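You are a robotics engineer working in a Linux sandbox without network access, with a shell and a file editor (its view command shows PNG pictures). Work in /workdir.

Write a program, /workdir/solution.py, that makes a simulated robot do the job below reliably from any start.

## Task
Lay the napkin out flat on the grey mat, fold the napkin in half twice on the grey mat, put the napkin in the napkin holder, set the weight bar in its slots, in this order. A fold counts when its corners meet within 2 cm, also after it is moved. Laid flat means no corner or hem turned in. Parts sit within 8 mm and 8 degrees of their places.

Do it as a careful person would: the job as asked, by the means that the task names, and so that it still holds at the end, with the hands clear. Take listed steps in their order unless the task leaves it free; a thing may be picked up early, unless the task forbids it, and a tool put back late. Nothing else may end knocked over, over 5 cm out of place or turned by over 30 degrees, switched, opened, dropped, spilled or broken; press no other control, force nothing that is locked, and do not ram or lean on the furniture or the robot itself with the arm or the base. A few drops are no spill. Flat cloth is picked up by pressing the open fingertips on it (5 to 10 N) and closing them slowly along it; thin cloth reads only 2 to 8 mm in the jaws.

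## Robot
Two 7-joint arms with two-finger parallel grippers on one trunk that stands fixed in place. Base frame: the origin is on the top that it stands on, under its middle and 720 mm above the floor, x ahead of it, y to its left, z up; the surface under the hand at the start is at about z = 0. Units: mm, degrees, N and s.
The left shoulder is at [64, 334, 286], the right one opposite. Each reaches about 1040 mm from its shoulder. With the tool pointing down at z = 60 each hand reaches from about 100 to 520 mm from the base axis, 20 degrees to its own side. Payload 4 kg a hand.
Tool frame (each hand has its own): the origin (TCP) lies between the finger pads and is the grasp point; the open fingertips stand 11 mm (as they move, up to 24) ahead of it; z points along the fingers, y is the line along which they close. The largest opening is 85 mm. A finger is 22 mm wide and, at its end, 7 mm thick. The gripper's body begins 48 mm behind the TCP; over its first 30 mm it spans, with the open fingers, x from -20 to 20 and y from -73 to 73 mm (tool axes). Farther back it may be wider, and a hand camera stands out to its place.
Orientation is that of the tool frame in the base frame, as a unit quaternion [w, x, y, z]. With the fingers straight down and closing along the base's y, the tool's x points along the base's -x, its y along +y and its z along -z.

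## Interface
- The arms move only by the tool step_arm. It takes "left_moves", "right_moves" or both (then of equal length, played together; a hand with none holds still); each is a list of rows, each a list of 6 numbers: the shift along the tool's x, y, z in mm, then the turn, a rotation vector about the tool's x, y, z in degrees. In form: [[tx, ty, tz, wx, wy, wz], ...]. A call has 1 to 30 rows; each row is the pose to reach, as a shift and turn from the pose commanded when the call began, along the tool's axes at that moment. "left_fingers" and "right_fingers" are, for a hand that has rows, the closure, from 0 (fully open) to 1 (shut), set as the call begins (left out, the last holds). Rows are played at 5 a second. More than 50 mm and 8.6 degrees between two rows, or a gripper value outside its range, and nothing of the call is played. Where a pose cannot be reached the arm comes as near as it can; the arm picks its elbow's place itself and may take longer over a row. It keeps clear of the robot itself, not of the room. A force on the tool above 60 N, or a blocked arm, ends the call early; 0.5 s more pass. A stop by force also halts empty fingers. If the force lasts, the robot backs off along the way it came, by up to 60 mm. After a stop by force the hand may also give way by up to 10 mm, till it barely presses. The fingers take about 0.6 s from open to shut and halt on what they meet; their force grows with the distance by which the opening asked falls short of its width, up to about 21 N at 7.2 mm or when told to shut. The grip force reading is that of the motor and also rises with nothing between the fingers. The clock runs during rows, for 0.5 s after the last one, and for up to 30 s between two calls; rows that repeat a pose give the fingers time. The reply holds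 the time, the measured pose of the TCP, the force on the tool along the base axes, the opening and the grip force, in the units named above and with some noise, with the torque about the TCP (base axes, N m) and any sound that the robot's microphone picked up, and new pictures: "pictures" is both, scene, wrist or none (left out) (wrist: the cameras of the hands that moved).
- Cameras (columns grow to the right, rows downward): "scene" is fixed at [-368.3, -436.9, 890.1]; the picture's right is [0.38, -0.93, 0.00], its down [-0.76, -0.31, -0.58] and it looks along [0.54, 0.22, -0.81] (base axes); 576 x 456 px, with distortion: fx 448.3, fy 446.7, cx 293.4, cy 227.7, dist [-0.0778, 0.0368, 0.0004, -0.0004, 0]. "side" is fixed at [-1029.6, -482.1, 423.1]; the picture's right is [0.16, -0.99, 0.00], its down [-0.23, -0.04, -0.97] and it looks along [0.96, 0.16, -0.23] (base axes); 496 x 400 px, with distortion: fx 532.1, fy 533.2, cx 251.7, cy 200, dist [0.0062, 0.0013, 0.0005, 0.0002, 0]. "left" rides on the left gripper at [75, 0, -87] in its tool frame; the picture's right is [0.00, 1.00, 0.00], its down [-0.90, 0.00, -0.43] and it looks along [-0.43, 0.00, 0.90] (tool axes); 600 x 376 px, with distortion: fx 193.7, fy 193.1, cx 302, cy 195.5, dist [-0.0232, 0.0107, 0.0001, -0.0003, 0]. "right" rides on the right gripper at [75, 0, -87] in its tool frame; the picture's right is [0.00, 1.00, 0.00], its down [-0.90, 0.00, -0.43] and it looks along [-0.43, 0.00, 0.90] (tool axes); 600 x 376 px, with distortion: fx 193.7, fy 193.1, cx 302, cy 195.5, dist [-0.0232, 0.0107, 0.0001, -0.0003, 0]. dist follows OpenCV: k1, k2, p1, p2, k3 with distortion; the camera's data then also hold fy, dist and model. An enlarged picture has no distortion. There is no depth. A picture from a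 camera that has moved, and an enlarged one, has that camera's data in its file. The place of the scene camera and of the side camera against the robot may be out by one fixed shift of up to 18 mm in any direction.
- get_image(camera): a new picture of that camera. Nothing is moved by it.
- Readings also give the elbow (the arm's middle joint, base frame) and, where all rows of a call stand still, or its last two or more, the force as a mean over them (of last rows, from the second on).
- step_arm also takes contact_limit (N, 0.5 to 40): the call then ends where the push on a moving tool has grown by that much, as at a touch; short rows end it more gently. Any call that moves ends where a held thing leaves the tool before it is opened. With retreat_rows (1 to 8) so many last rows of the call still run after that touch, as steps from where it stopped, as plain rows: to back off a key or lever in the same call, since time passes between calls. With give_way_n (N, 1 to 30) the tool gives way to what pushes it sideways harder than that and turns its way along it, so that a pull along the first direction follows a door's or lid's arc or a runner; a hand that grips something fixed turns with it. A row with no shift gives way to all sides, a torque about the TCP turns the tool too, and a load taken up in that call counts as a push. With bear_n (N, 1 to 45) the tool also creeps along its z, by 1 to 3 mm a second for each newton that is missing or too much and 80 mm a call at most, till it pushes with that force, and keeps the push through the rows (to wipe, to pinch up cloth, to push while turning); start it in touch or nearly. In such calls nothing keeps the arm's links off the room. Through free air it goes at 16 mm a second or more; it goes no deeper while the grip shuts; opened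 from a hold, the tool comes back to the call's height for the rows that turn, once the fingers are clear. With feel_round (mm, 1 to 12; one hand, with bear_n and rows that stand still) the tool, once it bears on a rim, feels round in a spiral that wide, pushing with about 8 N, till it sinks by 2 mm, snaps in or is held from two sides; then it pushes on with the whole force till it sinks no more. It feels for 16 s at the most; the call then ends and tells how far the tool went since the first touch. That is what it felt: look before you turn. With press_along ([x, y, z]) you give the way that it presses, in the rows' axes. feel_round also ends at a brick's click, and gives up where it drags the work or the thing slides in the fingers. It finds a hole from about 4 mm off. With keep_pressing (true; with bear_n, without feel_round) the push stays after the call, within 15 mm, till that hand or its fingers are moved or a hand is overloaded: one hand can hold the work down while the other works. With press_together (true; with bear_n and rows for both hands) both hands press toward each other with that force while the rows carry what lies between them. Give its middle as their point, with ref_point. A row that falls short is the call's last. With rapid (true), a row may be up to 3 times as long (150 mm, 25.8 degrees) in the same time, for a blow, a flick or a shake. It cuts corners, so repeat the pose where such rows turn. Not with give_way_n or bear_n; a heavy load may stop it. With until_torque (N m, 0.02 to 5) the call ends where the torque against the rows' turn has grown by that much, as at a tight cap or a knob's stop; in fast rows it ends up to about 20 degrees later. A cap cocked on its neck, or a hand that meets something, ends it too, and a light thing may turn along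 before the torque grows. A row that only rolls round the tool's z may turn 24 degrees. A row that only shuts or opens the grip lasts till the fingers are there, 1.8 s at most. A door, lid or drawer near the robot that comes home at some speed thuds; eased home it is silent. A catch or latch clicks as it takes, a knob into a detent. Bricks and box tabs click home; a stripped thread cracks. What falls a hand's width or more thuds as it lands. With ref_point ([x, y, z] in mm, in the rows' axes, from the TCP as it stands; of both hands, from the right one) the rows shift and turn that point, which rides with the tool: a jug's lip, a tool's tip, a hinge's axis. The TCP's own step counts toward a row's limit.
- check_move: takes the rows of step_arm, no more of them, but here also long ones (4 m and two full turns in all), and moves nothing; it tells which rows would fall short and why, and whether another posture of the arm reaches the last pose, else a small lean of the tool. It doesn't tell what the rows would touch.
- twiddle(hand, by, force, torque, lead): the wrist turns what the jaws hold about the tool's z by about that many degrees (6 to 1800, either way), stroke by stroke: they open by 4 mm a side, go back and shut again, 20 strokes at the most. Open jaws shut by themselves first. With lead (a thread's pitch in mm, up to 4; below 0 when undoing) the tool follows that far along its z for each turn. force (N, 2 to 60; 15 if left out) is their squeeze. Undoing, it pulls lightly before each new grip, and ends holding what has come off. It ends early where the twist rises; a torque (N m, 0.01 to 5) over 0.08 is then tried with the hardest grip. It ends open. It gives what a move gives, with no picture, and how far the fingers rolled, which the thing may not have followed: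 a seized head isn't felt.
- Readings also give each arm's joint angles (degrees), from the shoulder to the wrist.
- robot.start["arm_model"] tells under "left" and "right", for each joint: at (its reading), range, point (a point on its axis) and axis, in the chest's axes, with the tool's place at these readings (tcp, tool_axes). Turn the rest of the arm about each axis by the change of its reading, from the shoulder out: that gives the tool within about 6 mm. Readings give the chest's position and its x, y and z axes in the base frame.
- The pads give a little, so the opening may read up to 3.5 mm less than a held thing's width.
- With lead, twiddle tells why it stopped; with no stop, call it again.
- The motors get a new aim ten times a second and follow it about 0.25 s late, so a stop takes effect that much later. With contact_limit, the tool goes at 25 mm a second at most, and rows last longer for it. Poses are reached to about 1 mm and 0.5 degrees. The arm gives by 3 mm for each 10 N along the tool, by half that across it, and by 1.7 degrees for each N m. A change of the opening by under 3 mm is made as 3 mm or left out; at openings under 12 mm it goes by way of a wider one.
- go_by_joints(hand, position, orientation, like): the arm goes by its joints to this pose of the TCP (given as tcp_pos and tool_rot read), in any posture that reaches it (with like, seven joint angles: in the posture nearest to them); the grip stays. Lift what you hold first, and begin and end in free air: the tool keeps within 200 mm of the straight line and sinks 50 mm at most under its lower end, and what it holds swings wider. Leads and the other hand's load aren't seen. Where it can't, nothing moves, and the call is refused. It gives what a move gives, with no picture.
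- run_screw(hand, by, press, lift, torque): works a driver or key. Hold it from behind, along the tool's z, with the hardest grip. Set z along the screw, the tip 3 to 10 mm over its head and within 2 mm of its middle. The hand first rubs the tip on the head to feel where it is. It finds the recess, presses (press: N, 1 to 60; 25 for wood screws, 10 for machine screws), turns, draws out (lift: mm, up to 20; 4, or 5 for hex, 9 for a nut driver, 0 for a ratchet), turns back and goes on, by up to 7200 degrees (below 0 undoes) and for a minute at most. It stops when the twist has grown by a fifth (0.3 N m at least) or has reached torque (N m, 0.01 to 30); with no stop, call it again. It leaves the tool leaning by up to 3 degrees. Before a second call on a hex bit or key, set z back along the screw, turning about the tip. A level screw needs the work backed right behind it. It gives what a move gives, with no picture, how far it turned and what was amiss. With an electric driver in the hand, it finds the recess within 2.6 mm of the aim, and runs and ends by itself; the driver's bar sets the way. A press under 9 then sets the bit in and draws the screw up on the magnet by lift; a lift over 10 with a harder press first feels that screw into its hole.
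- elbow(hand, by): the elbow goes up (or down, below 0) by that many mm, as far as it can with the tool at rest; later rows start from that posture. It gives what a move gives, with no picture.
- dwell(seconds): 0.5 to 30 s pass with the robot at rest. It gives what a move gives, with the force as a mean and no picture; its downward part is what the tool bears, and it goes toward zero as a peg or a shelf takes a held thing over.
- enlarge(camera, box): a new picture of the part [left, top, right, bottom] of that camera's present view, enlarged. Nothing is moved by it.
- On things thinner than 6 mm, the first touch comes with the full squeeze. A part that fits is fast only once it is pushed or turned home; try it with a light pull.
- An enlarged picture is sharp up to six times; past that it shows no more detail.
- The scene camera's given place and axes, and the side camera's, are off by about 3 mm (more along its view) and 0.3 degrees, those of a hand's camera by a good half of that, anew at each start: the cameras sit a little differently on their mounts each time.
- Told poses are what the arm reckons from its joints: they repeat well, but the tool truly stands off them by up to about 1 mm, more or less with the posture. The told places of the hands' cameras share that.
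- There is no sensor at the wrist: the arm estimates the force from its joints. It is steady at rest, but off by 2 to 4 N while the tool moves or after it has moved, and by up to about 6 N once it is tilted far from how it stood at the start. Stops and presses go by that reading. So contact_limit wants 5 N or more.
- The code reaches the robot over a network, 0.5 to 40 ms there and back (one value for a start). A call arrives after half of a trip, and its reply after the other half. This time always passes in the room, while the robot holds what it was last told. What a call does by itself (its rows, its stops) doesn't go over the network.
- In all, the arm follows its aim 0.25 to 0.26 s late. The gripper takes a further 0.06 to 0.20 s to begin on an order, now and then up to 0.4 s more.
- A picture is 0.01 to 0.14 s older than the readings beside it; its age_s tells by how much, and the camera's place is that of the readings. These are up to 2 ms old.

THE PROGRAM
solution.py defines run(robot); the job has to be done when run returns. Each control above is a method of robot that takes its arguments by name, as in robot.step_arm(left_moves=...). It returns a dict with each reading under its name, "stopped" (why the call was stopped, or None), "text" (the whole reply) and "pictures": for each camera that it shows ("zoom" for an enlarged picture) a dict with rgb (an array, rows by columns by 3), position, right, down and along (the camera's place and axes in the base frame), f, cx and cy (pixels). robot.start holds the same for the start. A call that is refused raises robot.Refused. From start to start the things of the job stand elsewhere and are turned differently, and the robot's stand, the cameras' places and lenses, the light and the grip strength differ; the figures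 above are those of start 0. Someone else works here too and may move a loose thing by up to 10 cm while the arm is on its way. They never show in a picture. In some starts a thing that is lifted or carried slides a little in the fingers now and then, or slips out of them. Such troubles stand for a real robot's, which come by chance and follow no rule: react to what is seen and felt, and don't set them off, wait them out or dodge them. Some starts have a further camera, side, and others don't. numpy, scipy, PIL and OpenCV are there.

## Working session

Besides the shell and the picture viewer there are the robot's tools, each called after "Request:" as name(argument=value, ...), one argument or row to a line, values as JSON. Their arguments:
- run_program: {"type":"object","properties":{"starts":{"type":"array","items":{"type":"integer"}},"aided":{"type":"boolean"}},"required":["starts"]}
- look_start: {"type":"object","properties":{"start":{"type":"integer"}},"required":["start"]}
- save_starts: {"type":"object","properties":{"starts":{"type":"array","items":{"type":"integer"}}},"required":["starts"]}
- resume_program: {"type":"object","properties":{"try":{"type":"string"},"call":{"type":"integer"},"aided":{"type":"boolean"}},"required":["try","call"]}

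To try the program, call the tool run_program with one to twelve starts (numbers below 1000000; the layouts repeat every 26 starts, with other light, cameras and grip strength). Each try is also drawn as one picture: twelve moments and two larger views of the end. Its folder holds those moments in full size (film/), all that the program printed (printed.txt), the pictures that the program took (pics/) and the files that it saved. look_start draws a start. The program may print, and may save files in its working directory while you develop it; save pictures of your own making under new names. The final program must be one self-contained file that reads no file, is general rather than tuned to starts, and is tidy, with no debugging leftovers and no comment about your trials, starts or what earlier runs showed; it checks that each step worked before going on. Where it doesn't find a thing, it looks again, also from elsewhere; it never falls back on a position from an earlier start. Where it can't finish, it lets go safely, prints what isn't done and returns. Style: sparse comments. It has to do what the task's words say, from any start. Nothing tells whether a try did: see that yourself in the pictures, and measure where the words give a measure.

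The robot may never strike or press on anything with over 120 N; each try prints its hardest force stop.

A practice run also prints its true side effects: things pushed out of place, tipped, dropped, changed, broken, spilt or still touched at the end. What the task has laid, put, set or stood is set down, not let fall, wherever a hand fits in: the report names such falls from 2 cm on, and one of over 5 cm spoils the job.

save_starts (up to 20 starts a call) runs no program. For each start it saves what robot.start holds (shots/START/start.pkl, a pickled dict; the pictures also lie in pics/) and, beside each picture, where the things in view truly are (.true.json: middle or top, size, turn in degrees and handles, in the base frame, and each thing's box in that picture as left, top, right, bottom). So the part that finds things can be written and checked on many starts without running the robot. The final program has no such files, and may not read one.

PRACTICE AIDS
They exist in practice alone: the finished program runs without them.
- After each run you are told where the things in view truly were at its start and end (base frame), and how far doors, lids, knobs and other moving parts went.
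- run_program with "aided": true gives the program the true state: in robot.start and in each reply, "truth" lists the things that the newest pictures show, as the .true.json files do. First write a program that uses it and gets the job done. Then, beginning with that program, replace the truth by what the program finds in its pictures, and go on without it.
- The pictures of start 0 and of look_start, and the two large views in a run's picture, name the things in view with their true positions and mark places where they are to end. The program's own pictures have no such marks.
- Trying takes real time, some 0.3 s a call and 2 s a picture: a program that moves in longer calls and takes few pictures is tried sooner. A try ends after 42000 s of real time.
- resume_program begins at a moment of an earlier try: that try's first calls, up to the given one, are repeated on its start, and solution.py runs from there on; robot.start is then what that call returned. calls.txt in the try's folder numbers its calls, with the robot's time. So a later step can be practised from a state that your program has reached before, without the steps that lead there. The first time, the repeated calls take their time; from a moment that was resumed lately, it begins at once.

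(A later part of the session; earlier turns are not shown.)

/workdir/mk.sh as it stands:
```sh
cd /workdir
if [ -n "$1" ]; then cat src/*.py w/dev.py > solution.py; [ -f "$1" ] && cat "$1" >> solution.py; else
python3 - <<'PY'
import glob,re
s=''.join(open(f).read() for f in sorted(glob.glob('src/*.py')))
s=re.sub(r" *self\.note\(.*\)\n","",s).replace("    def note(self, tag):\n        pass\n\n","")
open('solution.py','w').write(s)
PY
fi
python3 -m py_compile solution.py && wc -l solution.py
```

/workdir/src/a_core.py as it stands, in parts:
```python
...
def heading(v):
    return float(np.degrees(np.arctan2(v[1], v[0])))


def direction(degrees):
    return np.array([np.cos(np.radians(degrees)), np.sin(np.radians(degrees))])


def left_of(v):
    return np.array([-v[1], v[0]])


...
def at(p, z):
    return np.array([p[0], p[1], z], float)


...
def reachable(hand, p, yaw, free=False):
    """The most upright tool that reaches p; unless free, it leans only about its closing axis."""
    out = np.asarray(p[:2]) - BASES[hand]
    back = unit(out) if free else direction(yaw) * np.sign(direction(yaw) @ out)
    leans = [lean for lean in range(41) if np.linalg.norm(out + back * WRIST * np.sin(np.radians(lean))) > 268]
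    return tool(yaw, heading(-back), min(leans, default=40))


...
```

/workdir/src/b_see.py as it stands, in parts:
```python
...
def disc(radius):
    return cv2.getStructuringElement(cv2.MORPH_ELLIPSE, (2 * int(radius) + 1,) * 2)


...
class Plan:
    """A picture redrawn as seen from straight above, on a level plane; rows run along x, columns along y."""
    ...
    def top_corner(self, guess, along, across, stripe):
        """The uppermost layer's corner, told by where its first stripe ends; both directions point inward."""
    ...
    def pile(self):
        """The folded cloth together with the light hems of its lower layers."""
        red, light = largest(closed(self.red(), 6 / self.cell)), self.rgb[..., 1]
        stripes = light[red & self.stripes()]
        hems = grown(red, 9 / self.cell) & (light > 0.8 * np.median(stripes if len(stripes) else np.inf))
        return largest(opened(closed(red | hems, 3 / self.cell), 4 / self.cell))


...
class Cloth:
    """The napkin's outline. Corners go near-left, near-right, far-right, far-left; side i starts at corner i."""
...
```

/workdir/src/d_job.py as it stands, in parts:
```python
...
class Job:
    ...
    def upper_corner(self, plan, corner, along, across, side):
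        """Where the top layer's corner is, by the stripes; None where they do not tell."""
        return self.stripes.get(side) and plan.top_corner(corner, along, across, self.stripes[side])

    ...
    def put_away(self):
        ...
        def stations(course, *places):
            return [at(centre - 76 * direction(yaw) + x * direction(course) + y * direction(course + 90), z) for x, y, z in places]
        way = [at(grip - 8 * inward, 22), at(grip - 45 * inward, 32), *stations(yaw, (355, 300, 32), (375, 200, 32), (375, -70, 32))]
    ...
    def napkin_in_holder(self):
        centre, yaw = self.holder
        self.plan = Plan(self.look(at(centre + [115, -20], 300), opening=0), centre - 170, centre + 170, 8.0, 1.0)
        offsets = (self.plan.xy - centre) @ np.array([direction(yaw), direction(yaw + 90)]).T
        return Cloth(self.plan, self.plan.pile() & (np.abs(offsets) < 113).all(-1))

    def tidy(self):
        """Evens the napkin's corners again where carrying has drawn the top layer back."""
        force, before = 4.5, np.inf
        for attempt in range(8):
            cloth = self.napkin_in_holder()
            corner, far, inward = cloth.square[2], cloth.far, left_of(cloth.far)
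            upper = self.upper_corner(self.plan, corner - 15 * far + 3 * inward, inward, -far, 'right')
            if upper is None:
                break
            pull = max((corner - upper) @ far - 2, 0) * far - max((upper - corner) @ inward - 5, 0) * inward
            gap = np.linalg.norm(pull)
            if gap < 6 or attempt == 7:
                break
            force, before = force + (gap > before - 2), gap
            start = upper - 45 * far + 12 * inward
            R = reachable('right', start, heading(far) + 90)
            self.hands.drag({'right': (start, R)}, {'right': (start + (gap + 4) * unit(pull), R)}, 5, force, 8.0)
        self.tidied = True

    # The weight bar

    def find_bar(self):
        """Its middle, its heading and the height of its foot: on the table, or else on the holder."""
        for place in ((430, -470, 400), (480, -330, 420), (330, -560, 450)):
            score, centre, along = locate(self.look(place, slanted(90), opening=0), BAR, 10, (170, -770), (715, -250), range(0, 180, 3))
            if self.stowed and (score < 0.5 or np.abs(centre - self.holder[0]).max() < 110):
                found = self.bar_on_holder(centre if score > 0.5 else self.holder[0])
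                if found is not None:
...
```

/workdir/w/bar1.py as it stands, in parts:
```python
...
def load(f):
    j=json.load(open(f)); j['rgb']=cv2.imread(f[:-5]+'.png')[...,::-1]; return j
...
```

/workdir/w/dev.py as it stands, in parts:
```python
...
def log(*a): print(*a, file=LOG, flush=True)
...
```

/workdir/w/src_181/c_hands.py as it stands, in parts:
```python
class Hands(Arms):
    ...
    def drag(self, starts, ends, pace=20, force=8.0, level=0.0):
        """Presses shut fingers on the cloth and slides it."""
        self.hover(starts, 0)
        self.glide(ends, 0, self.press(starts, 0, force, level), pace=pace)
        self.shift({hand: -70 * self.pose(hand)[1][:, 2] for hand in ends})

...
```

Request:
run_program(
  starts=[100,101,102,103,104,105,106,107,108,109,110,111],
)

```text
start 100: the program ran to its end; ended at 421 s after 218 calls; force stops 0; side effects: none; picture: runs/184_start100/film.png
truly, at the start (base frame, mm): napkin middle [252.0, -140.0, 12.0], its own corners [[91.0, -24.0, 1.0], [150.0, -290.0, 1.0], [294.0, -282.0, 10.0], [325.0, 57.0, 27.0]], 52% lying open; grey mat top [182.0, -180.0, 0.0], turned -90.0 degrees; napkin holder top [100.0, -580.0, 4.0], turned -90.0 degrees; weight bar middle [291.0, -479.0, 17.0], turned -89.0 degrees; napkin holder middle [100.0, -580.0, 21.0], turned -90.0 degrees
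truly, at the end (base frame, mm): napkin middle [97.0, -585.0, 8.0], its own corners [[182.0, -677.0, 5.0], [182.0, -672.0, 9.0], [190.0, -673.0, 9.0], [183.0, -686.0, 5.0]], 27% lying open; grey mat top [182.0, -180.0, 0.0], turned -90.0 degrees; napkin holder top [100.0, -580.0, 4.0], turned -90.0 degrees; weight bar middle [100.0, -581.0, 35.0], turned -90.0 degrees; napkin holder middle [100.0, -580.0, 21.0], turned -90.0 degrees

start 101: the program ran to its end; ended at 354 s after 175 calls; force stops 0; side effects: none; picture: runs/184_start101/film.png
truly, at the start (base frame, mm): napkin middle [185.0, -159.0, 10.0], its own corners [[74.0, 9.0, 1.0], [41.0, -262.0, 1.0], [164.0, -279.0, 13.0], [278.0, -26.0, 2.0]], 54% lying open; grey mat top [182.0, -180.0, 0.0], turned -90.0 degrees; napkin holder top [100.0, -580.0, 4.0], turned -90.0 degrees; weight bar middle [272.0, -549.0, 17.0], turned -89.0 degrees; napkin holder middle [100.0, -580.0, 21.0], turned -90.0 degrees
truly, at the end (base frame, mm): napkin middle [101.0, -585.0, 8.0], its own corners [[190.0, -670.0, 5.0], [191.0, -666.0, 9.0], [197.0, -674.0, 8.0], [200.0, -672.0, 5.0]], 26% lying open; grey mat top [182.0, -180.0, 0.0], turned -90.0 degrees; napkin holder top [100.0, -580.0, 4.0], turned -90.0 degrees; weight bar middle [101.0, -580.0, 35.0], turned -90.0 degrees; napkin holder middle [100.0, -580.0, 21.0], turned -90.0 degrees

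start 102: the program ran to its end; ended at 392 s after 197 calls; force stops 0; side effects: none; picture: runs/184_start102/film.png
truly, at the start (base frame, mm): napkin middle [266.0, -130.0, 12.0], its own corners [[101.0, -7.0, 1.0], [161.0, -273.0, 1.0], [314.0, -282.0, 11.0], [296.0, -13.0, 34.0]], 52% lying open; grey mat top [182.0, -180.0, 0.0], turned -90.0 degrees; napkin holder top [100.0, -580.0, 4.0], turned -90.0 degrees; weight bar middle [294.0, -608.0, 17.0], turned -114.0 degrees; napkin holder middle [100.0, -580.0, 21.0], turned -90.0 degrees
truly, at the end (base frame, mm): napkin middle [107.0, -579.0, 8.0], its own corners [[198.0, -668.0, 5.0], [193.0, -663.0, 9.0], [201.0, -665.0, 8.0], [200.0, -669.0, 6.0]], 26% lying open; grey mat top [182.0, -180.0, 0.0], turned -90.0 degrees; napkin holder top [101.0, -580.0, 4.0], turned -90.0 degrees; weight bar middle [101.0, -582.0, 35.0], turned -90.0 degrees; napkin holder middle [101.0, -580.0, 21.0], turned -90.0 degrees

start 103: the program ran to its end; ended at 630 s after 311 calls; force stops 0; side effects: none; picture: runs/184_start103/film.png
truly, at the start (base frame, mm): napkin middle [247.0, -68.0, 10.0], its own corners [[165.0, 106.0, 1.0], [92.0, -159.0, 2.0], [211.0, -177.0, 2.0], [344.0, 56.0, 4.0]], 53% lying open; grey mat top [182.0, -180.0, 0.0], turned -90.0 degrees; napkin holder top [100.0, -580.0, 4.0], turned -90.0 degrees; weight bar middle [290.0, -459.0, 17.0], turned -103.0 degrees
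truly, at the end (base frame, mm): napkin middle [116.0, -582.0, 8.0], its own corners [[202.0, -668.0, 5.0], [206.0, -670.0, 9.0], [213.0, -668.0, 7.0], [203.0, -678.0, 5.0]], 27% lying open; grey mat top [182.0, -180.0, 0.0], turned -90.0 degrees; napkin holder top [100.0, -580.0, 4.0], turned -90.0 degrees; weight bar middle [101.0, -580.0, 35.0], turned -90.0 degrees; napkin holder middle [100.0, -580.0, 21.0], turned -90.0 degrees

start 104: the program ran to its end; ended at 430 s after 215 calls; force stops 0; side effects: none; picture: runs/184_start104/film.png
truly, at the start (base frame, mm): napkin middle [184.0, -89.0, 10.0], its own corners [[99.0, 96.0, 8.0], [20.0, -163.0, 1.0], [156.0, -241.0, 4.0], [326.0, 29.0, 2.0]], 57% lying open; grey mat top [182.0, -180.0, 0.0], turned -90.0 degrees; napkin holder top [100.0, -580.0, 4.0], turned -90.0 degrees; weight bar middle [299.0, -519.0, 17.0], turned -112.0 degrees
truly, at the end (base frame, mm): napkin middle [107.0, -586.0, 8.0], its own corners [[193.0, -673.0, 5.0], [194.0, -670.0, 11.0], [205.0, -672.0, 10.0], [206.0, -677.0, 5.0]], 27% lying open; grey mat top [182.0, -180.0, 0.0], turned -90.0 degrees; napkin holder top [100.0, -580.0, 4.0], turned -90.0 degrees; weight bar middle [99.0, -580.0, 35.0], turned -90.0 degrees; napkin holder middle [100.0, -580.0, 21.0], turned -90.0 degrees

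start 105: the program ran to its end; ended at 371 s after 186 calls; force stops 0; side effects: none; picture: runs/184_start105/film.png
truly, at the start (base frame, mm): napkin middle [239.0, -159.0, 11.0], its own corners [[129.0, 10.0, 8.0], [87.0, -256.0, 1.0], [210.0, -273.0, 13.0], [341.0, -21.0, 1.0]], 53% lying open; grey mat top [182.0, -180.0, 0.0], turned -90.0 degrees; napkin holder top [100.0, -580.0, 4.0], turned -90.0 degrees; weight bar middle [267.0, -630.0, 17.0], turned 90.0 degrees; napkin holder middle [100.0, -580.0, 21.0], turned -90.0 degrees
truly, at the end (base frame, mm): napkin middle [95.0, -583.0, 8.0], its own corners [[184.0, -674.0, 5.0], [184.0, -666.0, 9.0], [189.0, -668.0, 9.0], [191.0, -674.0, 6.0]], 26% lying open; grey mat top [182.0, -180.0, 0.0], turned -90.0 degrees; napkin holder top [99.0, -580.0, 4.0], turned -90.0 degrees; weight bar middle [99.0, -577.0, 35.0], turned 90.0 degrees; napkin holder middle [99.0, -580.0, 21.0], turned -90.0 degrees

start 106: the program ran to its end; ended at 434 s after 212 calls; force stops 0; side effects: none; picture: runs/184_start106/film.png
truly, at the start (base frame, mm): napkin middle [209.0, -63.0, 10.0], its own corners [[65.0, 79.0, 1.0], [72.0, -196.0, 1.0], [211.0, -198.0, 12.0], [352.0, 112.0, 24.0]], 56% lying open; grey mat top [182.0, -180.0, 0.0], turned -90.0 degrees; napkin holder top [100.0, -580.0, 4.0], turned -90.0 degrees; weight bar middle [273.0, -563.0, 17.0], turned -83.0 degrees
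truly, at the end (base frame, mm): napkin middle [102.0, -572.0, 8.0], its own corners [[194.0, -655.0, 5.0], [194.0, -651.0, 10.0], [209.0, -648.0, 9.0], [202.0, -659.0, 5.0]], 27% lying open; grey mat top [182.0, -180.0, 0.0], turned -90.0 degrees; napkin holder top [100.0, -580.0, 4.0], turned -90.0 degrees; weight bar middle [99.0, -581.0, 35.0], turned -90.0 degrees; napkin holder middle [100.0, -580.0, 21.0], turned -90.0 degrees

start 107: the program ran to its end; ended at 346 s after 171 calls; force stops 0; side effects: none; picture: runs/184_start107/film.png
truly, at the start (base frame, mm): napkin middle [221.0, -142.0, 11.0], its own corners [[81.0, -4.0, 1.0], [103.0, -277.0, 1.0], [221.0, -274.0, 2.0], [278.0, 8.0, 2.0]], 53% lying open; grey mat top [182.0, -180.0, 0.0], turned -90.0 degrees; napkin holder top [100.0, -580.0, 4.0], turned -90.0 degrees; weight bar middle [293.0, -529.0, 17.0], turned -82.0 degrees; napkin holder middle [100.0, -580.0, 21.0], turned -90.0 degrees
truly, at the end (base frame, mm): napkin middle [97.0, -583.0, 9.0], its own corners [[189.0, -670.0, 5.0], [181.0, -669.0, 12.0], [191.0, -666.0, 8.0], [189.0, -675.0, 6.0]], 25% lying open; grey mat top [182.0, -180.0, 0.0], turned -90.0 degrees; napkin holder top [100.0, -580.0, 4.0], turned -90.0 degrees; weight bar middle [101.0, -583.0, 35.0], turned -90.0 degrees; napkin holder middle [100.0, -580.0, 21.0], turned -90.0 degrees

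start 108: the program ran to its end; ended at 399 s after 206 calls; force stops 0; side effects: none; picture: runs/184_start108/film.png
truly, at the start (base frame, mm): napkin middle [215.0, -120.0, 10.0], its own corners [[74.0, 35.0, 1.0], [73.0, -244.0, 1.0], [212.0, -250.0, 13.0], [299.0, 17.0, 2.0]], 57% lying open; grey mat top [182.0, -180.0, 0.0], turned -90.0 degrees; napkin holder top [100.0, -580.0, 4.0], turned -90.0 degrees; weight bar middle [283.0, -641.0, 17.0], turned 79.0 degrees; napkin holder middle [100.0, -580.0, 21.0], turned -90.0 degrees
truly, at the end (base frame, mm): napkin middle [110.0, -580.0, 8.0], its own corners [[197.0, -664.0, 5.0], [201.0, -662.0, 11.0], [211.0, -664.0, 9.0], [201.0, -672.0, 5.0]], 26% lying open; grey mat top [182.0, -180.0, 0.0], turned -90.0 degrees; napkin holder top [100.0, -580.0, 4.0], turned -90.0 degrees; weight bar middle [100.0, -582.0, 35.0], turned 90.0 degrees; napkin holder middle [100.0, -580.0, 21.0], turned -90.0 degrees

start 109: the program ran to its end; ended at 435 s after 218 calls; force stops 0; side effects: none; picture: runs/184_start109/film.png
truly, at the start (base frame, mm): napkin middle [235.0, -65.0, 12.0], its own corners [[85.0, 71.0, 14.0], [97.0, -201.0, 1.0], [256.0, -192.0, 2.0], [367.0, 108.0, 3.0]], 56% lying open; grey mat top [182.0, -130.0, 0.0], turned -90.0 degrees; napkin holder top [100.0, -530.0, 4.0], turned -90.0 degrees; weight bar middle [296.0, -474.0, 17.0], turned -77.0 degrees; napkin holder middle [100.0, -530.0, 21.0], turned -90.0 degrees
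truly, at the end (base frame, mm): napkin middle [103.0, -527.0, 9.0], its own corners [[196.0, -613.0, 5.0], [201.0, -607.0, 7.0], [192.0, -614.0, 7.0], [204.0, -610.0, 5.0]], 24% lying open; grey mat top [182.0, -130.0, 0.0], turned -90.0 degrees; napkin holder top [100.0, -530.0, 4.0], turned -90.0 degrees; weight bar middle [100.0, -531.0, 35.0], turned -90.0 degrees; napkin holder middle [100.0, -530.0, 21.0], turned -90.0 degrees

start 110: the program ran to its end; ended at 380 s after 191 calls; force stops 0; side effects: none; picture: runs/184_start110/film.png
truly, at the start (base frame, mm): napkin middle [223.0, -140.0, 10.0], its own corners [[77.0, 4.0, 1.0], [87.0, -268.0, 1.0], [228.0, -286.0, 1.0], [293.0, 24.0, 1.0]], 55% lying open; grey mat top [182.0, -180.0, 0.0], turned -90.0 degrees; napkin holder top [100.0, -580.0, 4.0], turned -90.0 degrees; weight bar middle [298.0, -495.0, 17.0], turned -94.0 degrees
truly, at the end (base frame, mm): napkin middle [110.0, -586.0, 9.0], its own corners [[191.0, -670.0, 5.0], [188.0, -683.0, 11.0], [191.0, -678.0, 10.0], [192.0, -682.0, 5.0]], 26% lying open; grey mat top [182.0, -180.0, 0.0], turned -90.0 degrees; napkin holder top [100.0, -580.0, 4.0], turned -90.0 degrees; weight bar middle [100.0, -580.0, 35.0], turned -90.0 degrees; napkin holder middle [100.0, -580.0, 21.0], turned -90.0 degrees

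start 111: the program ran to its end; ended at 363 s after 183 calls; force stops 0; side effects: none; picture: runs/184_start111/film.png
truly, at the start (base frame, mm): napkin middle [267.0, -108.0, 11.0], its own corners [[80.0, -24.0, 1.0], [197.0, -272.0, 1.0], [341.0, -230.0, 4.0], [317.0, 104.0, 4.0]], 58% lying open; grey mat top [182.0, -180.0, 0.0], turned -90.0 degrees; napkin holder top [100.0, -580.0, 4.0], turned -90.0 degrees; weight bar middle [271.0, -450.0, 17.0], turned -79.0 degrees
truly, at the end (base frame, mm): napkin middle [102.0, -586.0, 9.0], its own corners [[190.0, -673.0, 5.0], [187.0, -675.0, 11.0], [193.0, -674.0, 10.0], [193.0, -677.0, 5.0]], 26% lying open; grey mat top [182.0, -180.0, 0.0], turned -90.0 degrees; napkin holder top [100.0, -580.0, 4.0], turned -90.0 degrees; weight bar middle [100.0, -582.0, 35.0], turned -90.0 degrees; napkin holder middle [100.0, -580.0, 21.0], turned -90.0 degrees
```

```bash
cd /workdir && cp solution.py w/final_184.py && cp -r src w/src_184 && cat > w/cen.py <<'EOF'
import sys,glob,json,re,numpy as np
f=lambda v:str(np.round(v).astype(int).tolist()).replace(' ','')
for run in sys.argv[1:]:
  for d in sorted(glob.glob('runs/%s_start*'%run),key=lambda s:int(s.split('start')[1])):
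    L=open(d+'/log.txt').read().split('\n')
    I=[i for i,l in enumerate(L) if 'TRAY' in l]
    if not I: continue
    H=np.array([100,-530 if int(d.split('start')[1])%26==5 else -580])
    pa=[l for l in L[:I[0]] if l.startswith('put_away')]
    g=lambda l:np.array(json.loads(re.search(r'\| (\[\[.*\]\])',l)[1]),float)
    tip=lambda l:np.array(json.loads(re.search(r' r(\[.*?\])',l)[1]),float)
    k=[i for i,l in enumerate(pa) if l.startswith('put_away:1 ')][-1]
    s='%s tip%s w%s held c0,c3 %s '%(d.split('start')[1],f(tip(pa[k-1])[:2]-H),re.findall(r' w([\d.]+)',pa[k-1])[1],f(g(pa[k-1])[[0,3],:2].mean(0)-H))
    for i in (I[0],I[-1]):
        c=np.array(json.loads(L[i+1].split()[-1]),float)
        seen=np.array([float(v) for v in re.search(r'middle \[(.*?)\]',L[i])[1].split()]); tr=np.array(json.loads(re.search(r'truth (\[.*\])',L[i])[1]))
        s+='| %s mid%s seen%s turn %s len%s '%(f(c[[0,3],:2].mean(0)-H),f(tr[:2]-H),f(seen-H),re.search(r'turn (\S+)',L[i])[1],f(json.loads(re.search(r'len (\[.*?\])',L[i])[1])) if i==I[0] else '')
    print(s)
EOF
python3 w/cen.py 181
```

```text
83 tip[-79,2] w2.3 held c0,c3 [95,-94] | [95,-94] mid[-2,-2] seen[-6,0] turn 1.3 len[198,180,194,187] | [95,-94] mid[0,-1] seen[-5,0] turn 1.1 len 
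88 tip[-78,-2] w2.3 held c0,c3 [88,-99] | [88,-99] mid[-8,-9] seen[-9,-12] turn 0.6 len[200,177,180,188] | [88,-100] mid[-5,-9] seen[-8,-12] turn 0.6 len 
89 tip[-74,0] w2.4 held c0,c3 [86,-99] | [86,-99] mid[-4,-3] seen[1,-6] turn 0.9 len[192,152,188,190] | [87,-98] mid[-3,-3] seen[1,-6] turn 1.4 len 
90 tip[-78,1] w2.7 held c0,c3 [94,-98] | [94,-98] mid[4,-4] seen[2,-3] turn -2.0 len[195,186,181,181] | [95,-98] mid[7,-4] seen[5,-3] turn -1.9 len 
91 tip[-79,-2] w2.9 held c0,c3 [75,-70] | [75,-70] mid[-9,-3] seen[-8,0] turn 2.2 len[176,175,188,200] | [75,-70] mid[-9,-3] seen[-8,0] turn 2.2 len[176,175,188,200] 
92 tip[-76,2] w2.4 held c0,c3 [94,-91] | [94,-91] mid[-1,4] seen[-3,7] turn -0.7 len[189,175,188,186] | [94,-91] mid[1,4] seen[-2,7] turn -0.4 len 
93 tip[-78,0] w10.4 held c0,c3 [102,-93] | [102,-93] mid[5,-6] seen[6,4] turn -2.1 len[164,187,177,187] | [102,-93] mid[13,-7] seen[18,0] turn -0.7 len 
94 tip[-77,1] w2.3 held c0,c3 [86,-83] | [86,-83] mid[-3,1] seen[-5,6] turn 0.1 len[197,177,189,178] | [86,-83] mid[0,2] seen[-4,6] turn 0.4 len 
95 tip[-72,0] w2.4 held c0,c3 [96,-92] | [96,-92] mid[2,1] seen[6,1] turn -0.9 len[188,174,180,185] | [96,-92] mid[3,1] seen[6,1] turn -0.1 len 
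96 tip[-77,1] w2.4 held c0,c3 [89,-99] | [89,-100] mid[-7,-8] seen[-7,-9] turn 0.3 len[196,177,182,182] | [90,-100] mid[-3,-8] seen[-6,-8] turn 0.2 len 
98 tip[-77,0] w2.4 held c0,c3 [88,-94] | [88,-94] mid[-5,0] seen[-8,3] turn -0.1 len[188,176,190,190] | [88,-94] mid[-4,0] seen[-6,3] turn 0.4 len 
```

View /workdir/runs/184_start103/film.png

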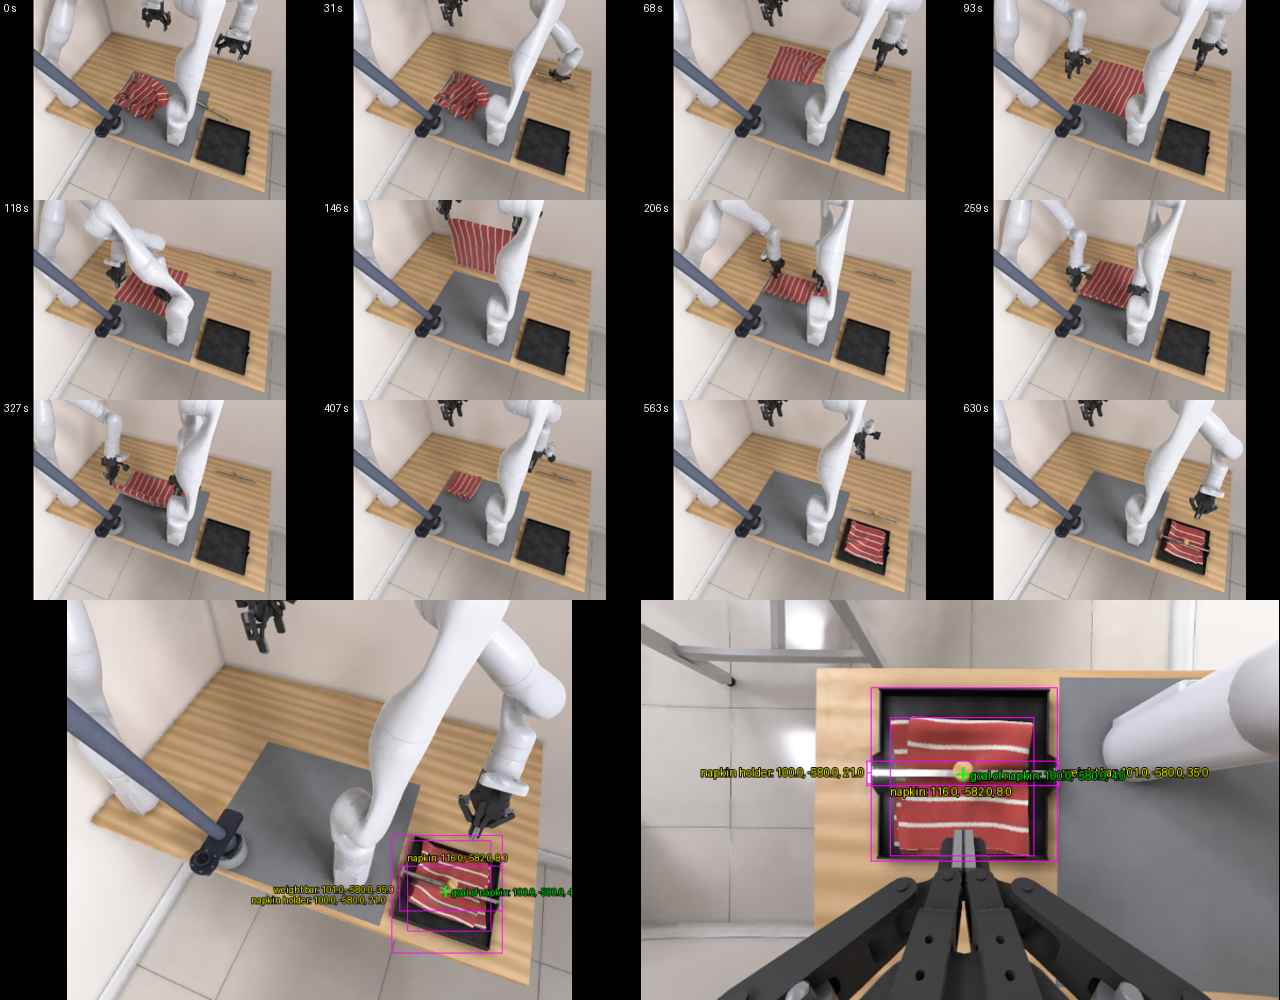

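```bash
cd /workdir && cat > w/tr2.py <<'EOF'
exec(open('/workdir/w/bar1.py').read().split("if __name__")[0])
import sys
rows=[]
for d in sys.argv[1:]:
    fs=[f for f in sorted(glob.glob('runs/'+d+'/pics/*_right.json')) if np.linalg.norm(np.array(json.load(open(f))['position'])[[0,2]]-[215,300])<12]
    tiles=[]
    for f in fs[:8]:
        p=load(f); cen=np.array(p['position'][:2])-[115,-20]
        P=Plan(p,cen-125,cen+125,8.0,1.0); m=P.pile()&(np.abs(P.xy-cen)<113).all(-1); c=Cloth(P,m)
        up=P.top_corner(c.square[2]-15*c.far+3*left_of(c.far),left_of(c.far),-c.far,33.5)
        im=np.clip(P.rgb,0,255).astype(np.uint8); im[m&~(cv2.erode(m.astype(np.uint8),disc(1))>0)]=(0,255,0)
        if up is not None: cv2.circle(im,tuple(int(v) for v in (up-P.low)[::-1]),3,(255,255,0),1)
        print(d,(c.centre-cen).round(),None if up is None else (up-c.square[2]).round(),end=';')
        tiles.append(cv2.resize(im[::-1,::-1,::-1],(200,200)))
    print()
    rows.append(np.hstack((tiles+[tiles[0]*0]*8)[:8]))
cv2.imwrite('w/m0.png',np.vstack(rows))
EOF
head -12 w/bar1.py; python3 w/tr2.py 184_start103 184_start104 184_start106 184_start108 184_start110 | sed 's/184_start//g'
```

```text
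import sys,glob,json,re; sys.path.insert(0,'/workdir')
exec(open('/workdir/src/a_core.py').read()); exec(open('/workdir/src/b_see.py').read())
def load(f):
    j=json.load(open(f)); j['rgb']=cv2.imread(f[:-5]+'.png')[...,::-1]; return j
if __name__=='__main__':
    tiles=[]
    for d in sorted(glob.glob('runs/162_start*')):
        fs=[f for f in sorted(glob.glob(d+'/pics/*_right.json')) if np.linalg.norm(np.array(json.load(open(f))['position'])-[430,-470,400])<12]
        for f in (fs[0],fs[-1] if '58' in d else fs[min(len(fs)-1,2 if '62' in d else 1)]):
            P=Plan(load(f),(180,-790),(720,-300),10,2.0); im=np.clip(P.rgb,0,255).astype(np.uint8)[::-1,::-1,::-1].copy()
            tiles.append(cv2.resize(im,(200,220),interpolation=cv2.INTER_AREA))
    cv2.imwrite('w/m0.png',np.vstack([np.hstack(tiles[i:i+6]) for i in range(0,24,6)]))
103 [-1.  2.] [-22.  12.];103 [8. 0.] [-13.   1.];103 [12.  4.] [-14.   9.];103 [14.  1.] [-9.  7.];103 [15.  0.] [-7.  9.];103 [16.  2.] [-8.  6.];
104 [-4. -7.] [-32.   1.];104 [ 4. -5.] [-16.   4.];104 [ 5. -3.] [-13.   6.];104 [ 3. -5.] [-12.   7.];104 [ 5. -5.] [-12.   7.];104 [ 6. -4.] [-12.   5.];104 [ 6. -4.] [-13.   5.];104 [ 6. -4.] [-12.   5.];
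106 [-7. 11.] [-31.   3.];106 [-6. 10.] [-13.   6.];106 [-5.  8.] [-14.   5.];106 [-3.  9.] [-16.   5.];106 [-3.  9.] [-16.   6.];106 [-3.  9.] [-17.   5.];106 [1. 9.] [-17.   6.];106 [ 2. 10.] [-14.  -4.];
108 [-3.  2.] [-24.   6.];108 [-1.  3.] [-9.  9.];108 [1. 3.] [-12.   5.];108 [3. 3.] [-11.   7.];108 [3. 3.] [-13.  -2.];108 [6. 3.] [-11.   6.];108 [6. 1.] [-14.   6.];108 [10.  4.] [-14.   5.];
110 [-3. -4.] [-37.  -2.];110 [  9. -10.] [-4.  4.];
```

View /workdir/w/m0.png

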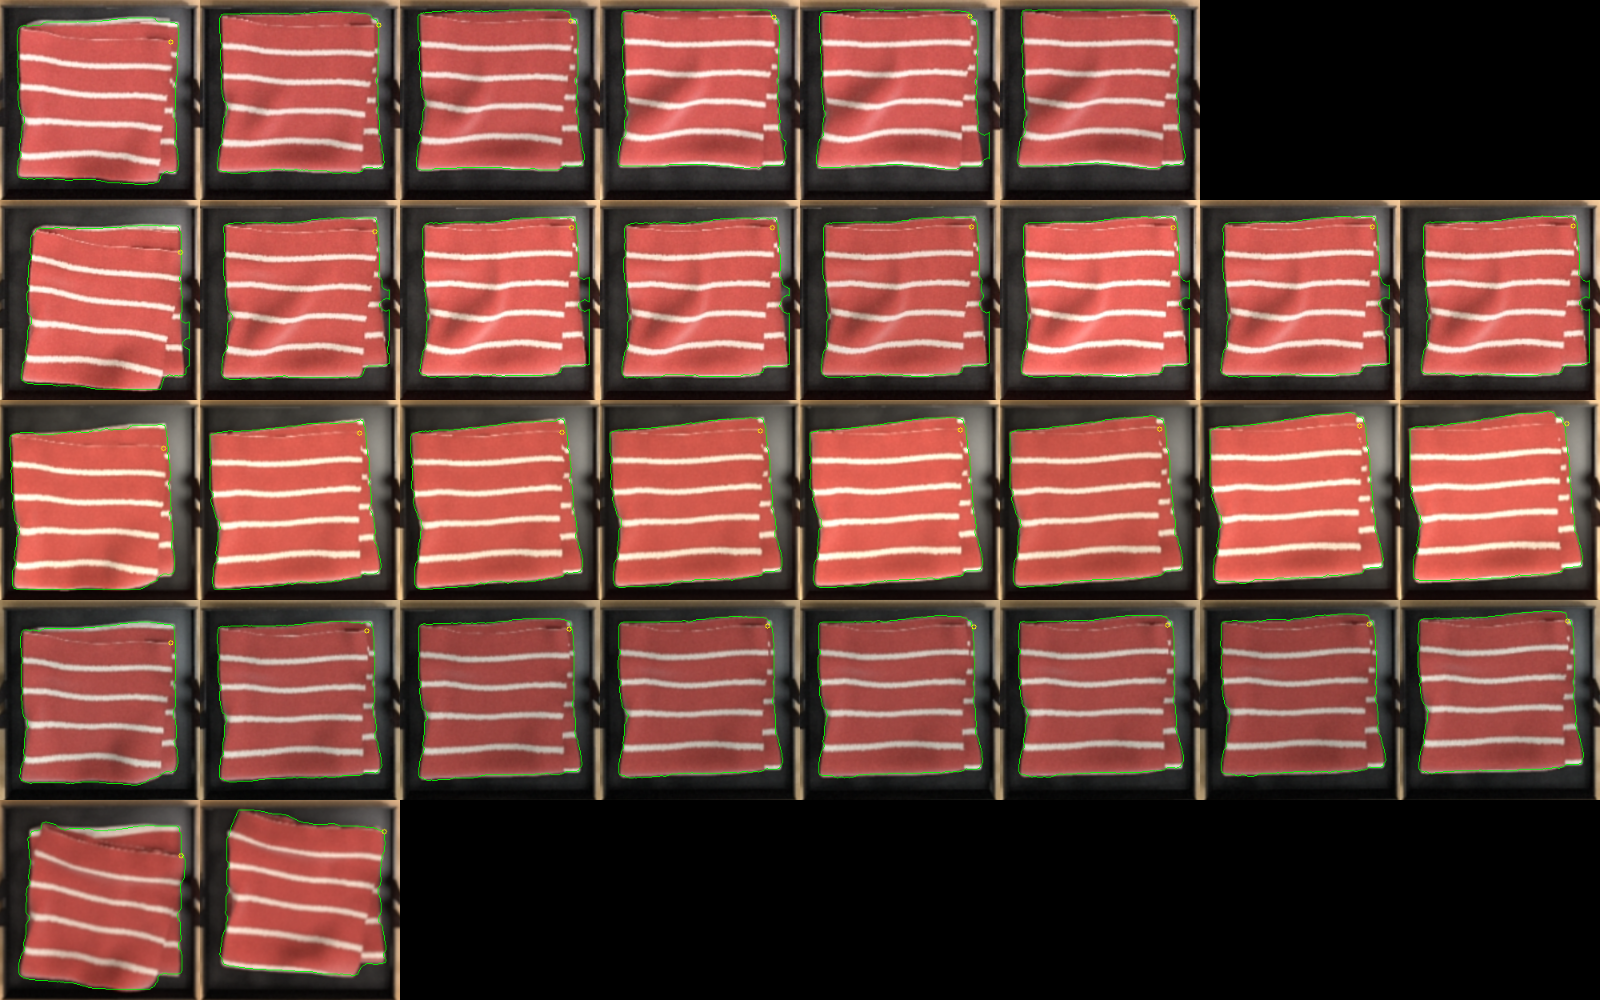

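```bash
cd /workdir && python3 - <<'EOF'
def sub(f,a,b):
    s=open(f).read(); assert s.count(a)==1,(f,a,s.count(a)); open(f,'w').write(s.replace(a,b))
J='src/d_job.py'
s=open(J).read()
a=s.index("    def tidy(self):"); b=s.index("    # The weight bar")
s=s[:a]+'''    def tidy(self):
        """Evens the corners again where carrying has drawn the top layer back; once taut, it takes the rest along."""
        force, before = 4.5, np.inf
        for attempt in range(7):
            cloth = self.napkin_in_holder()
            corner, far, inward = cloth.square[2], cloth.far, left_of(cloth.far)
            upper = self.upper_corner(self.plan, corner - 15 * far + 3 * inward, inward, -far, 'right')
            if upper is None:
                break
            gap, ahead = np.linalg.norm(corner - upper), (cloth.centre - self.holder[0]) @ far
            if gap < np.clip(15 + ahead, 10, 17) or attempt == 6:
                break
            pull = max((corner - upper) @ far - 2, 0) * far - max((upper - corner) @ inward - 5, 0) * inward
            force, before = force + (gap > before - 2), gap
            start = upper - 45 * far + 12 * inward
            R = reachable('right', start, heading(far) + 90)
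            self.hands.drag({'right': (start, R)}, {'right': (start + pull, R)}, 5, force, 8.0)
        self.tidied = True

'''+s[b:]
open(J,'w').write(s)
sub(J,"return [at(centre - 76 * direction(yaw) + x","return [at(centre - 78 * direction(yaw) + 2 * direction(yaw + 90) + x")
EOF
sh mk.sh dev; cat > w/sm.py <<'EOF'
import sys,re,glob,json,numpy as np
f=lambda v:str(np.round(v).astype(int).tolist()).replace(' ','')
for d in sorted(glob.glob('runs/%s_start*'%sys.argv[1]),key=lambda s:int(s.split('start')[1])):
    try: L=open(d+'/log.txt').read().split('\n')
    except Exception: print(d,'no log'); continue
    out=[];tray=False; H=np.array([100,-530 if int(d.split('start')[1])%26==5 else -580])
    for l in L:
        if 'TRAY' in l: tray=True
        m=re.search(r'TRUE folds (\d).*?top ([\d.]+) mid (\[.*?\]).*spread ([\d.]+) (\[.*)',l)
        if m:
            c=np.array(json.loads(m[5]),float)
            if m[1]=='1': out.append('F1 R%s L%s'%(f(c[2]-c[1])[:-3]+']',f(c[3]-c[0])[:-3]+']'))
            if m[1]=='2': out.append('T%.0f@%s'%(float(m[4]),f(json.loads(m[3])[:2]-H)) if tray else 'F2 s%.0f'%float(m[4]))
            if m[1]=='0': out.append(re.search(r'open ([\d.]+)',l)[1].lstrip('0'))
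            tray=False
        if 'LETGO' in l: out.append('!'+l[9:50])
        if '  X ' in l and 'X hold' not in l and 'BAR False' not in l: out.append(l[4:])
    print(d.split('start')[1]+':',' '.join(out))
EOF
```

```text
1391 solution.py
```

Request:
run_program(
  starts=[112,113,114,115,116,117,118,119,120,121,122,123],
  aided=true,
)

```text
start 112: the program ran to its end; ended at 342 s after 165 calls; force stops 0; side effects: none; picture: runs/185_start112/film.png
truly, at the start (base frame, mm): napkin middle [208.0, -118.0, 11.0], its own corners [[108.0, 52.0, 1.0], [57.0, -217.0, 1.0], [187.0, -249.0, 6.0], [298.0, 14.0, 1.0]], 52% lying open; grey mat top [182.0, -180.0, 0.0], turned -90.0 degrees; napkin holder top [100.0, -580.0, 4.0], turned -90.0 degrees; weight bar middle [275.0, -477.0, 17.0], turned -91.0 degrees
truly, at the end (base frame, mm): napkin middle [108.0, -580.0, 8.0], its own corners [[192.0, -667.0, 5.0], [189.0, -672.0, 6.0], [179.0, -672.0, 6.0], [193.0, -672.0, 5.0]], 25% lying open; grey mat top [182.0, -180.0, 0.0], turned -90.0 degrees; napkin holder top [100.0, -580.0, 4.0], turned -90.0 degrees; weight bar middle [100.0, -580.0, 35.0], turned -90.0 degrees; napkin holder middle [100.0, -580.0, 21.0], turned -90.0 degrees

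start 113: the program ran to its end; ended at 399 s after 195 calls; force stops 0; side effects: none; picture: runs/185_start113/film.png
truly, at the start (base frame, mm): napkin middle [263.0, -126.0, 12.0], its own corners [[169.0, 49.0, 1.0], [106.0, -214.0, 1.0], [229.0, -245.0, 19.0], [394.0, 11.0, 32.0]], 51% lying open; grey mat top [182.0, -180.0, 0.0], turned -90.0 degrees; napkin holder top [100.0, -580.0, 4.0], turned -90.0 degrees; weight bar middle [274.0, -534.0, 17.0], turned -89.0 degrees; napkin holder middle [100.0, -580.0, 21.0], turned -90.0 degrees
truly, at the end (base frame, mm): napkin middle [98.0, -578.0, 8.0], its own corners [[192.0, -663.0, 5.0], [188.0, -658.0, 10.0], [194.0, -657.0, 9.0], [197.0, -665.0, 5.0]], 26% lying open; grey mat top [182.0, -180.0, 0.0], turned -90.0 degrees; napkin holder top [100.0, -580.0, 4.0], turned -90.0 degrees; weight bar middle [99.0, -581.0, 35.0], turned -90.0 degrees; napkin holder middle [100.0, -580.0, 21.0], turned -90.0 degrees

start 114: the program ran to its end; ended at 360 s after 184 calls; force stops 0; side effects: none; picture: runs/185_start114/film.png
truly, at the start (base frame, mm): napkin middle [213.0, -107.0, 10.0], its own corners [[58.0, 20.0, 1.0], [100.0, -248.0, 1.0], [217.0, -226.0, 25.0], [264.0, 46.0, 2.0]], 54% lying open; grey mat top [182.0, -180.0, 0.0], turned -90.0 degrees; napkin holder top [100.0, -580.0, 4.0], turned -90.0 degrees; weight bar middle [275.0, -670.0, 17.0], turned 80.0 degrees; napkin holder middle [100.0, -580.0, 21.0], turned -90.0 degrees
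truly, at the end (base frame, mm): napkin middle [101.0, -581.0, 9.0], its own corners [[189.0, -674.0, 5.0], [186.0, -666.0, 11.0], [191.0, -668.0, 11.0], [192.0, -674.0, 6.0]], 26% lying open; grey mat top [182.0, -180.0, 0.0], turned -90.0 degrees; napkin holder top [100.0, -580.0, 4.0], turned -90.0 degrees; weight bar middle [101.0, -583.0, 35.0], turned 90.0 degrees; napkin holder middle [100.0, -580.0, 21.0], turned -90.0 degrees

start 115: the program ran to its end; ended at 407 s after 199 calls; force stops 0; side effects: none; picture: runs/185_start115/film.png
truly, at the start (base frame, mm): napkin middle [199.0, -152.0, 10.0], its own corners [[139.0, 38.0, 1.0], [30.0, -213.0, 1.0], [144.0, -271.0, 18.0], [402.0, -52.0, 21.0]], 54% lying open; grey mat top [182.0, -180.0, 0.0], turned -90.0 degrees; napkin holder top [100.0, -580.0, 4.0], turned -90.0 degrees; weight bar middle [298.0, -572.0, 17.0], turned -77.0 degrees
truly, at the end (base frame, mm): napkin middle [98.0, -582.0, 9.0], its own corners [[189.0, -671.0, 5.0], [184.0, -667.0, 11.0], [189.0, -670.0, 11.0], [191.0, -675.0, 6.0]], 25% lying open; grey mat top [182.0, -180.0, 0.0], turned -90.0 degrees; napkin holder top [100.0, -580.0, 4.0], turned -90.0 degrees; weight bar middle [101.0, -580.0, 35.0], turned -90.0 degrees; napkin holder middle [100.0, -580.0, 21.0], turned -90.0 degrees

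start 116: the program ran to its end; ended at 412 s after 207 calls; force stops 0; side effects: none; picture: runs/185_start116/film.png
truly, at the start (base frame, mm): napkin middle [193.0, -150.0, 11.0], its own corners [[129.0, 37.0, 1.0], [25.0, -216.0, 1.0], [153.0, -303.0, 2.0], [294.0, -48.0, 3.0]], 53% lying open; grey mat top [182.0, -180.0, 0.0], turned -90.0 degrees; napkin holder top [100.0, -580.0, 4.0], turned -90.0 degrees; weight bar middle [278.0, -510.0, 17.0], turned 93.0 degrees; napkin holder middle [100.0, -580.0, 21.0], turned -90.0 degrees
truly, at the end (base frame, mm): napkin middle [99.0, -574.0, 8.0], its own corners [[194.0, -658.0, 5.0], [184.0, -659.0, 11.0], [191.0, -660.0, 11.0], [194.0, -668.0, 5.0]], 27% lying open; grey mat top [182.0, -180.0, 0.0], turned -90.0 degrees; napkin holder top [100.0, -580.0, 4.0], turned -90.0 degrees; weight bar middle [101.0, -579.0, 35.0], turned 90.0 degrees; napkin holder middle [100.0, -580.0, 21.0], turned -90.0 degrees

start 117: the program ran to its end; ended at 834 s after 425 calls; force stops 0; side effects: none; picture: runs/185_start117/film.png
truly, at the start (base frame, mm): napkin middle [233.0, -118.0, 10.0], its own corners [[52.0, -37.0, 1.0], [171.0, -284.0, 1.0], [328.0, -260.0, 4.0], [222.0, 45.0, 1.0]], 53% lying open; grey mat top [182.0, -180.0, 0.0], turned -90.0 degrees; napkin holder top [100.0, -580.0, 4.0], turned -90.0 degrees; weight bar middle [298.0, -532.0, 17.0], turned -82.0 degrees; napkin holder middle [100.0, -580.0, 21.0], turned -90.0 degrees
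truly, at the end (base frame, mm): napkin middle [106.0, -579.0, 8.0], its own corners [[186.0, -665.0, 5.0], [204.0, -648.0, 18.0], [215.0, -644.0, 13.0], [190.0, -641.0, 5.0]], 28% lying open; grey mat top [182.0, -180.0, 0.0], turned -90.0 degrees; napkin holder top [100.0, -580.0, 4.0], turned -90.0 degrees; weight bar middle [99.0, -581.0, 35.0], turned -90.0 degrees; napkin holder middle [100.0, -580.0, 21.0], turned -90.0 degrees

start 118: the program ran to its end; ended at 393 s after 197 calls; force stops 0; side effects: none; picture: runs/185_start118/film.png
truly, at the start (base frame, mm): napkin middle [218.0, -121.0, 11.0], its own corners [[155.0, 64.0, 1.0], [55.0, -190.0, 1.0], [170.0, -231.0, 19.0], [315.0, -20.0, 4.0]], 52% lying open; grey mat top [182.0, -180.0, 0.0], turned -90.0 degrees; napkin holder top [100.0, -580.0, 4.0], turned -90.0 degrees; weight bar middle [280.0, -570.0, 17.0], turned -98.0 degrees; napkin holder middle [100.0, -580.0, 21.0], turned -90.0 degrees
truly, at the end (base frame, mm): napkin middle [102.0, -579.0, 8.0], its own corners [[192.0, -671.0, 5.0], [185.0, -663.0, 11.0], [192.0, -668.0, 11.0], [193.0, -676.0, 5.0]], 26% lying open; grey mat top [182.0, -180.0, 0.0], turned -90.0 degrees; napkin holder top [100.0, -580.0, 4.0], turned -90.0 degrees; weight bar middle [100.0, -580.0, 35.0], turned -90.0 degrees; napkin holder middle [100.0, -580.0, 21.0], turned -90.0 degrees

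start 119: the program ran to its end; ended at 383 s after 194 calls; force stops 0; side effects: none; picture: runs/185_start119/film.png
truly, at the start (base frame, mm): napkin middle [253.0, -35.0, 11.0], its own corners [[91.0, 86.0, 1.0], [154.0, -182.0, 1.0], [311.0, -185.0, 3.0], [283.0, 127.0, 2.0]], 54% lying open; grey mat top [182.0, -180.0, 0.0], turned -90.0 degrees; napkin holder top [100.0, -580.0, 4.0], turned -90.0 degrees; weight bar middle [294.0, -616.0, 17.0], turned -77.0 degrees; napkin holder middle [100.0, -580.0, 21.0], turned -90.0 degrees
truly, at the end (base frame, mm): napkin middle [100.0, -574.0, 8.0], its own corners [[194.0, -664.0, 5.0], [184.0, -657.0, 11.0], [193.0, -659.0, 11.0], [193.0, -664.0, 6.0]], 25% lying open; grey mat top [182.0, -180.0, 0.0], turned -90.0 degrees; napkin holder top [100.0, -580.0, 4.0], turned -90.0 degrees; weight bar middle [100.0, -580.0, 35.0], turned -90.0 degrees; napkin holder middle [100.0, -580.0, 21.0], turned -90.0 degrees

start 120: the program ran to its end; ended at 451 s after 235 calls; force stops 0; side effects: none; picture: runs/185_start120/film.png
truly, at the start (base frame, mm): napkin middle [270.0, -94.0, 10.0], its own corners [[187.0, 85.0, 1.0], [112.0, -180.0, 1.0], [231.0, -221.0, 9.0], [381.0, 42.0, 1.0]], 54% lying open; grey mat top [182.0, -180.0, 0.0], turned -90.0 degrees; napkin holder top [100.0, -580.0, 4.0], turned -90.0 degrees; weight bar middle [282.0, -525.0, 17.0], turned 96.0 degrees; napkin holder middle [100.0, -580.0, 21.0], turned -90.0 degrees
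truly, at the end (base frame, mm): napkin middle [98.0, -580.0, 9.0], its own corners [[191.0, -666.0, 5.0], [187.0, -661.0, 9.0], [193.0, -664.0, 9.0], [195.0, -670.0, 5.0]], 25% lying open; grey mat top [182.0, -180.0, 0.0], turned -90.0 degrees; napkin holder top [100.0, -580.0, 4.0], turned -90.0 degrees; weight bar middle [100.0, -581.0, 35.0], turned 90.0 degrees; napkin holder middle [100.0, -580.0, 21.0], turned -90.0 degrees

start 121: the program ran to its end; ended at 410 s after 207 calls; force stops 0; side effects: none; picture: runs/185_start121/film.png
truly, at the start (base frame, mm): napkin middle [255.0, -62.0, 9.0], its own corners [[172.0, 120.0, 8.0], [97.0, -141.0, 1.0], [232.0, -210.0, 8.0], [345.0, 53.0, 9.0]], 54% lying open; grey mat top [182.0, -180.0, 0.0], turned -90.0 degrees; napkin holder top [100.0, -580.0, 4.0], turned -90.0 degrees; weight bar middle [300.0, -514.0, 17.0], turned -86.0 degrees
truly, at the end (base frame, mm): napkin middle [99.0, -581.0, 8.0], its own corners [[186.0, -675.0, 5.0], [180.0, -669.0, 10.0], [187.0, -673.0, 9.0], [188.0, -680.0, 5.0]], 26% lying open; grey mat top [182.0, -180.0, 0.0], turned -90.0 degrees; napkin holder top [100.0, -580.0, 4.0], turned -90.0 degrees; weight bar middle [100.0, -580.0, 35.0], turned -90.0 degrees; napkin holder middle [100.0, -580.0, 21.0], turned -90.0 degrees

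start 122: the program ran to its end; ended at 362 s after 181 calls; force stops 0; side effects: none; picture: runs/185_start122/film.png
truly, at the start (base frame, mm): napkin middle [263.0, -122.0, 10.0], its own corners [[116.0, 21.0, 1.0], [142.0, -254.0, 1.0], [280.0, -261.0, 6.0], [336.0, 53.0, 28.0]], 55% lying open; napkin holder top [100.0, -580.0, 4.0], turned -90.0 degrees; weight bar middle [272.0, -606.0, 17.0], turned -97.0 degrees; napkin holder middle [100.0, -580.0, 21.0], turned -90.0 degrees
truly, at the end (base frame, mm): napkin middle [105.0, -589.0, 9.0], its own corners [[184.0, -675.0, 5.0], [199.0, -670.0, 10.0], [212.0, -669.0, 9.0], [198.0, -678.0, 5.0]], 27% lying open; grey mat top [182.0, -180.0, 0.0], turned -90.0 degrees; napkin holder top [100.0, -580.0, 4.0], turned -90.0 degrees; weight bar middle [100.0, -581.0, 35.0], turned -90.0 degrees; napkin holder middle [100.0, -580.0, 21.0], turned -90.0 degrees

start 123: the program ran to its end; ended at 369 s after 184 calls; force stops 0; side effects: none; picture: runs/185_start123/film.png
truly, at the start (base frame, mm): napkin middle [184.0, -84.0, 11.0], its own corners [[92.0, 95.0, 5.0], [24.0, -170.0, 1.0], [146.0, -222.0, 12.0], [303.0, 55.0, 9.0]], 53% lying open; grey mat top [182.0, -180.0, 0.0], turned -90.0 degrees; napkin holder top [100.0, -580.0, 4.0], turned -90.0 degrees; weight bar middle [279.0, -460.0, 17.0], turned 82.0 degrees
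truly, at the end (base frame, mm): napkin middle [107.0, -580.0, 8.0], its own corners [[196.0, -669.0, 5.0], [189.0, -667.0, 11.0], [200.0, -668.0, 11.0], [201.0, -674.0, 5.0]], 26% lying open; grey mat top [182.0, -180.0, 0.0], turned -90.0 degrees; napkin holder top [100.0, -580.0, 4.0], turned -90.0 degrees; weight bar middle [100.0, -580.0, 35.0], turned 90.0 degrees; napkin holder middle [100.0, -580.0, 21.0], turned -90.0 degrees
```

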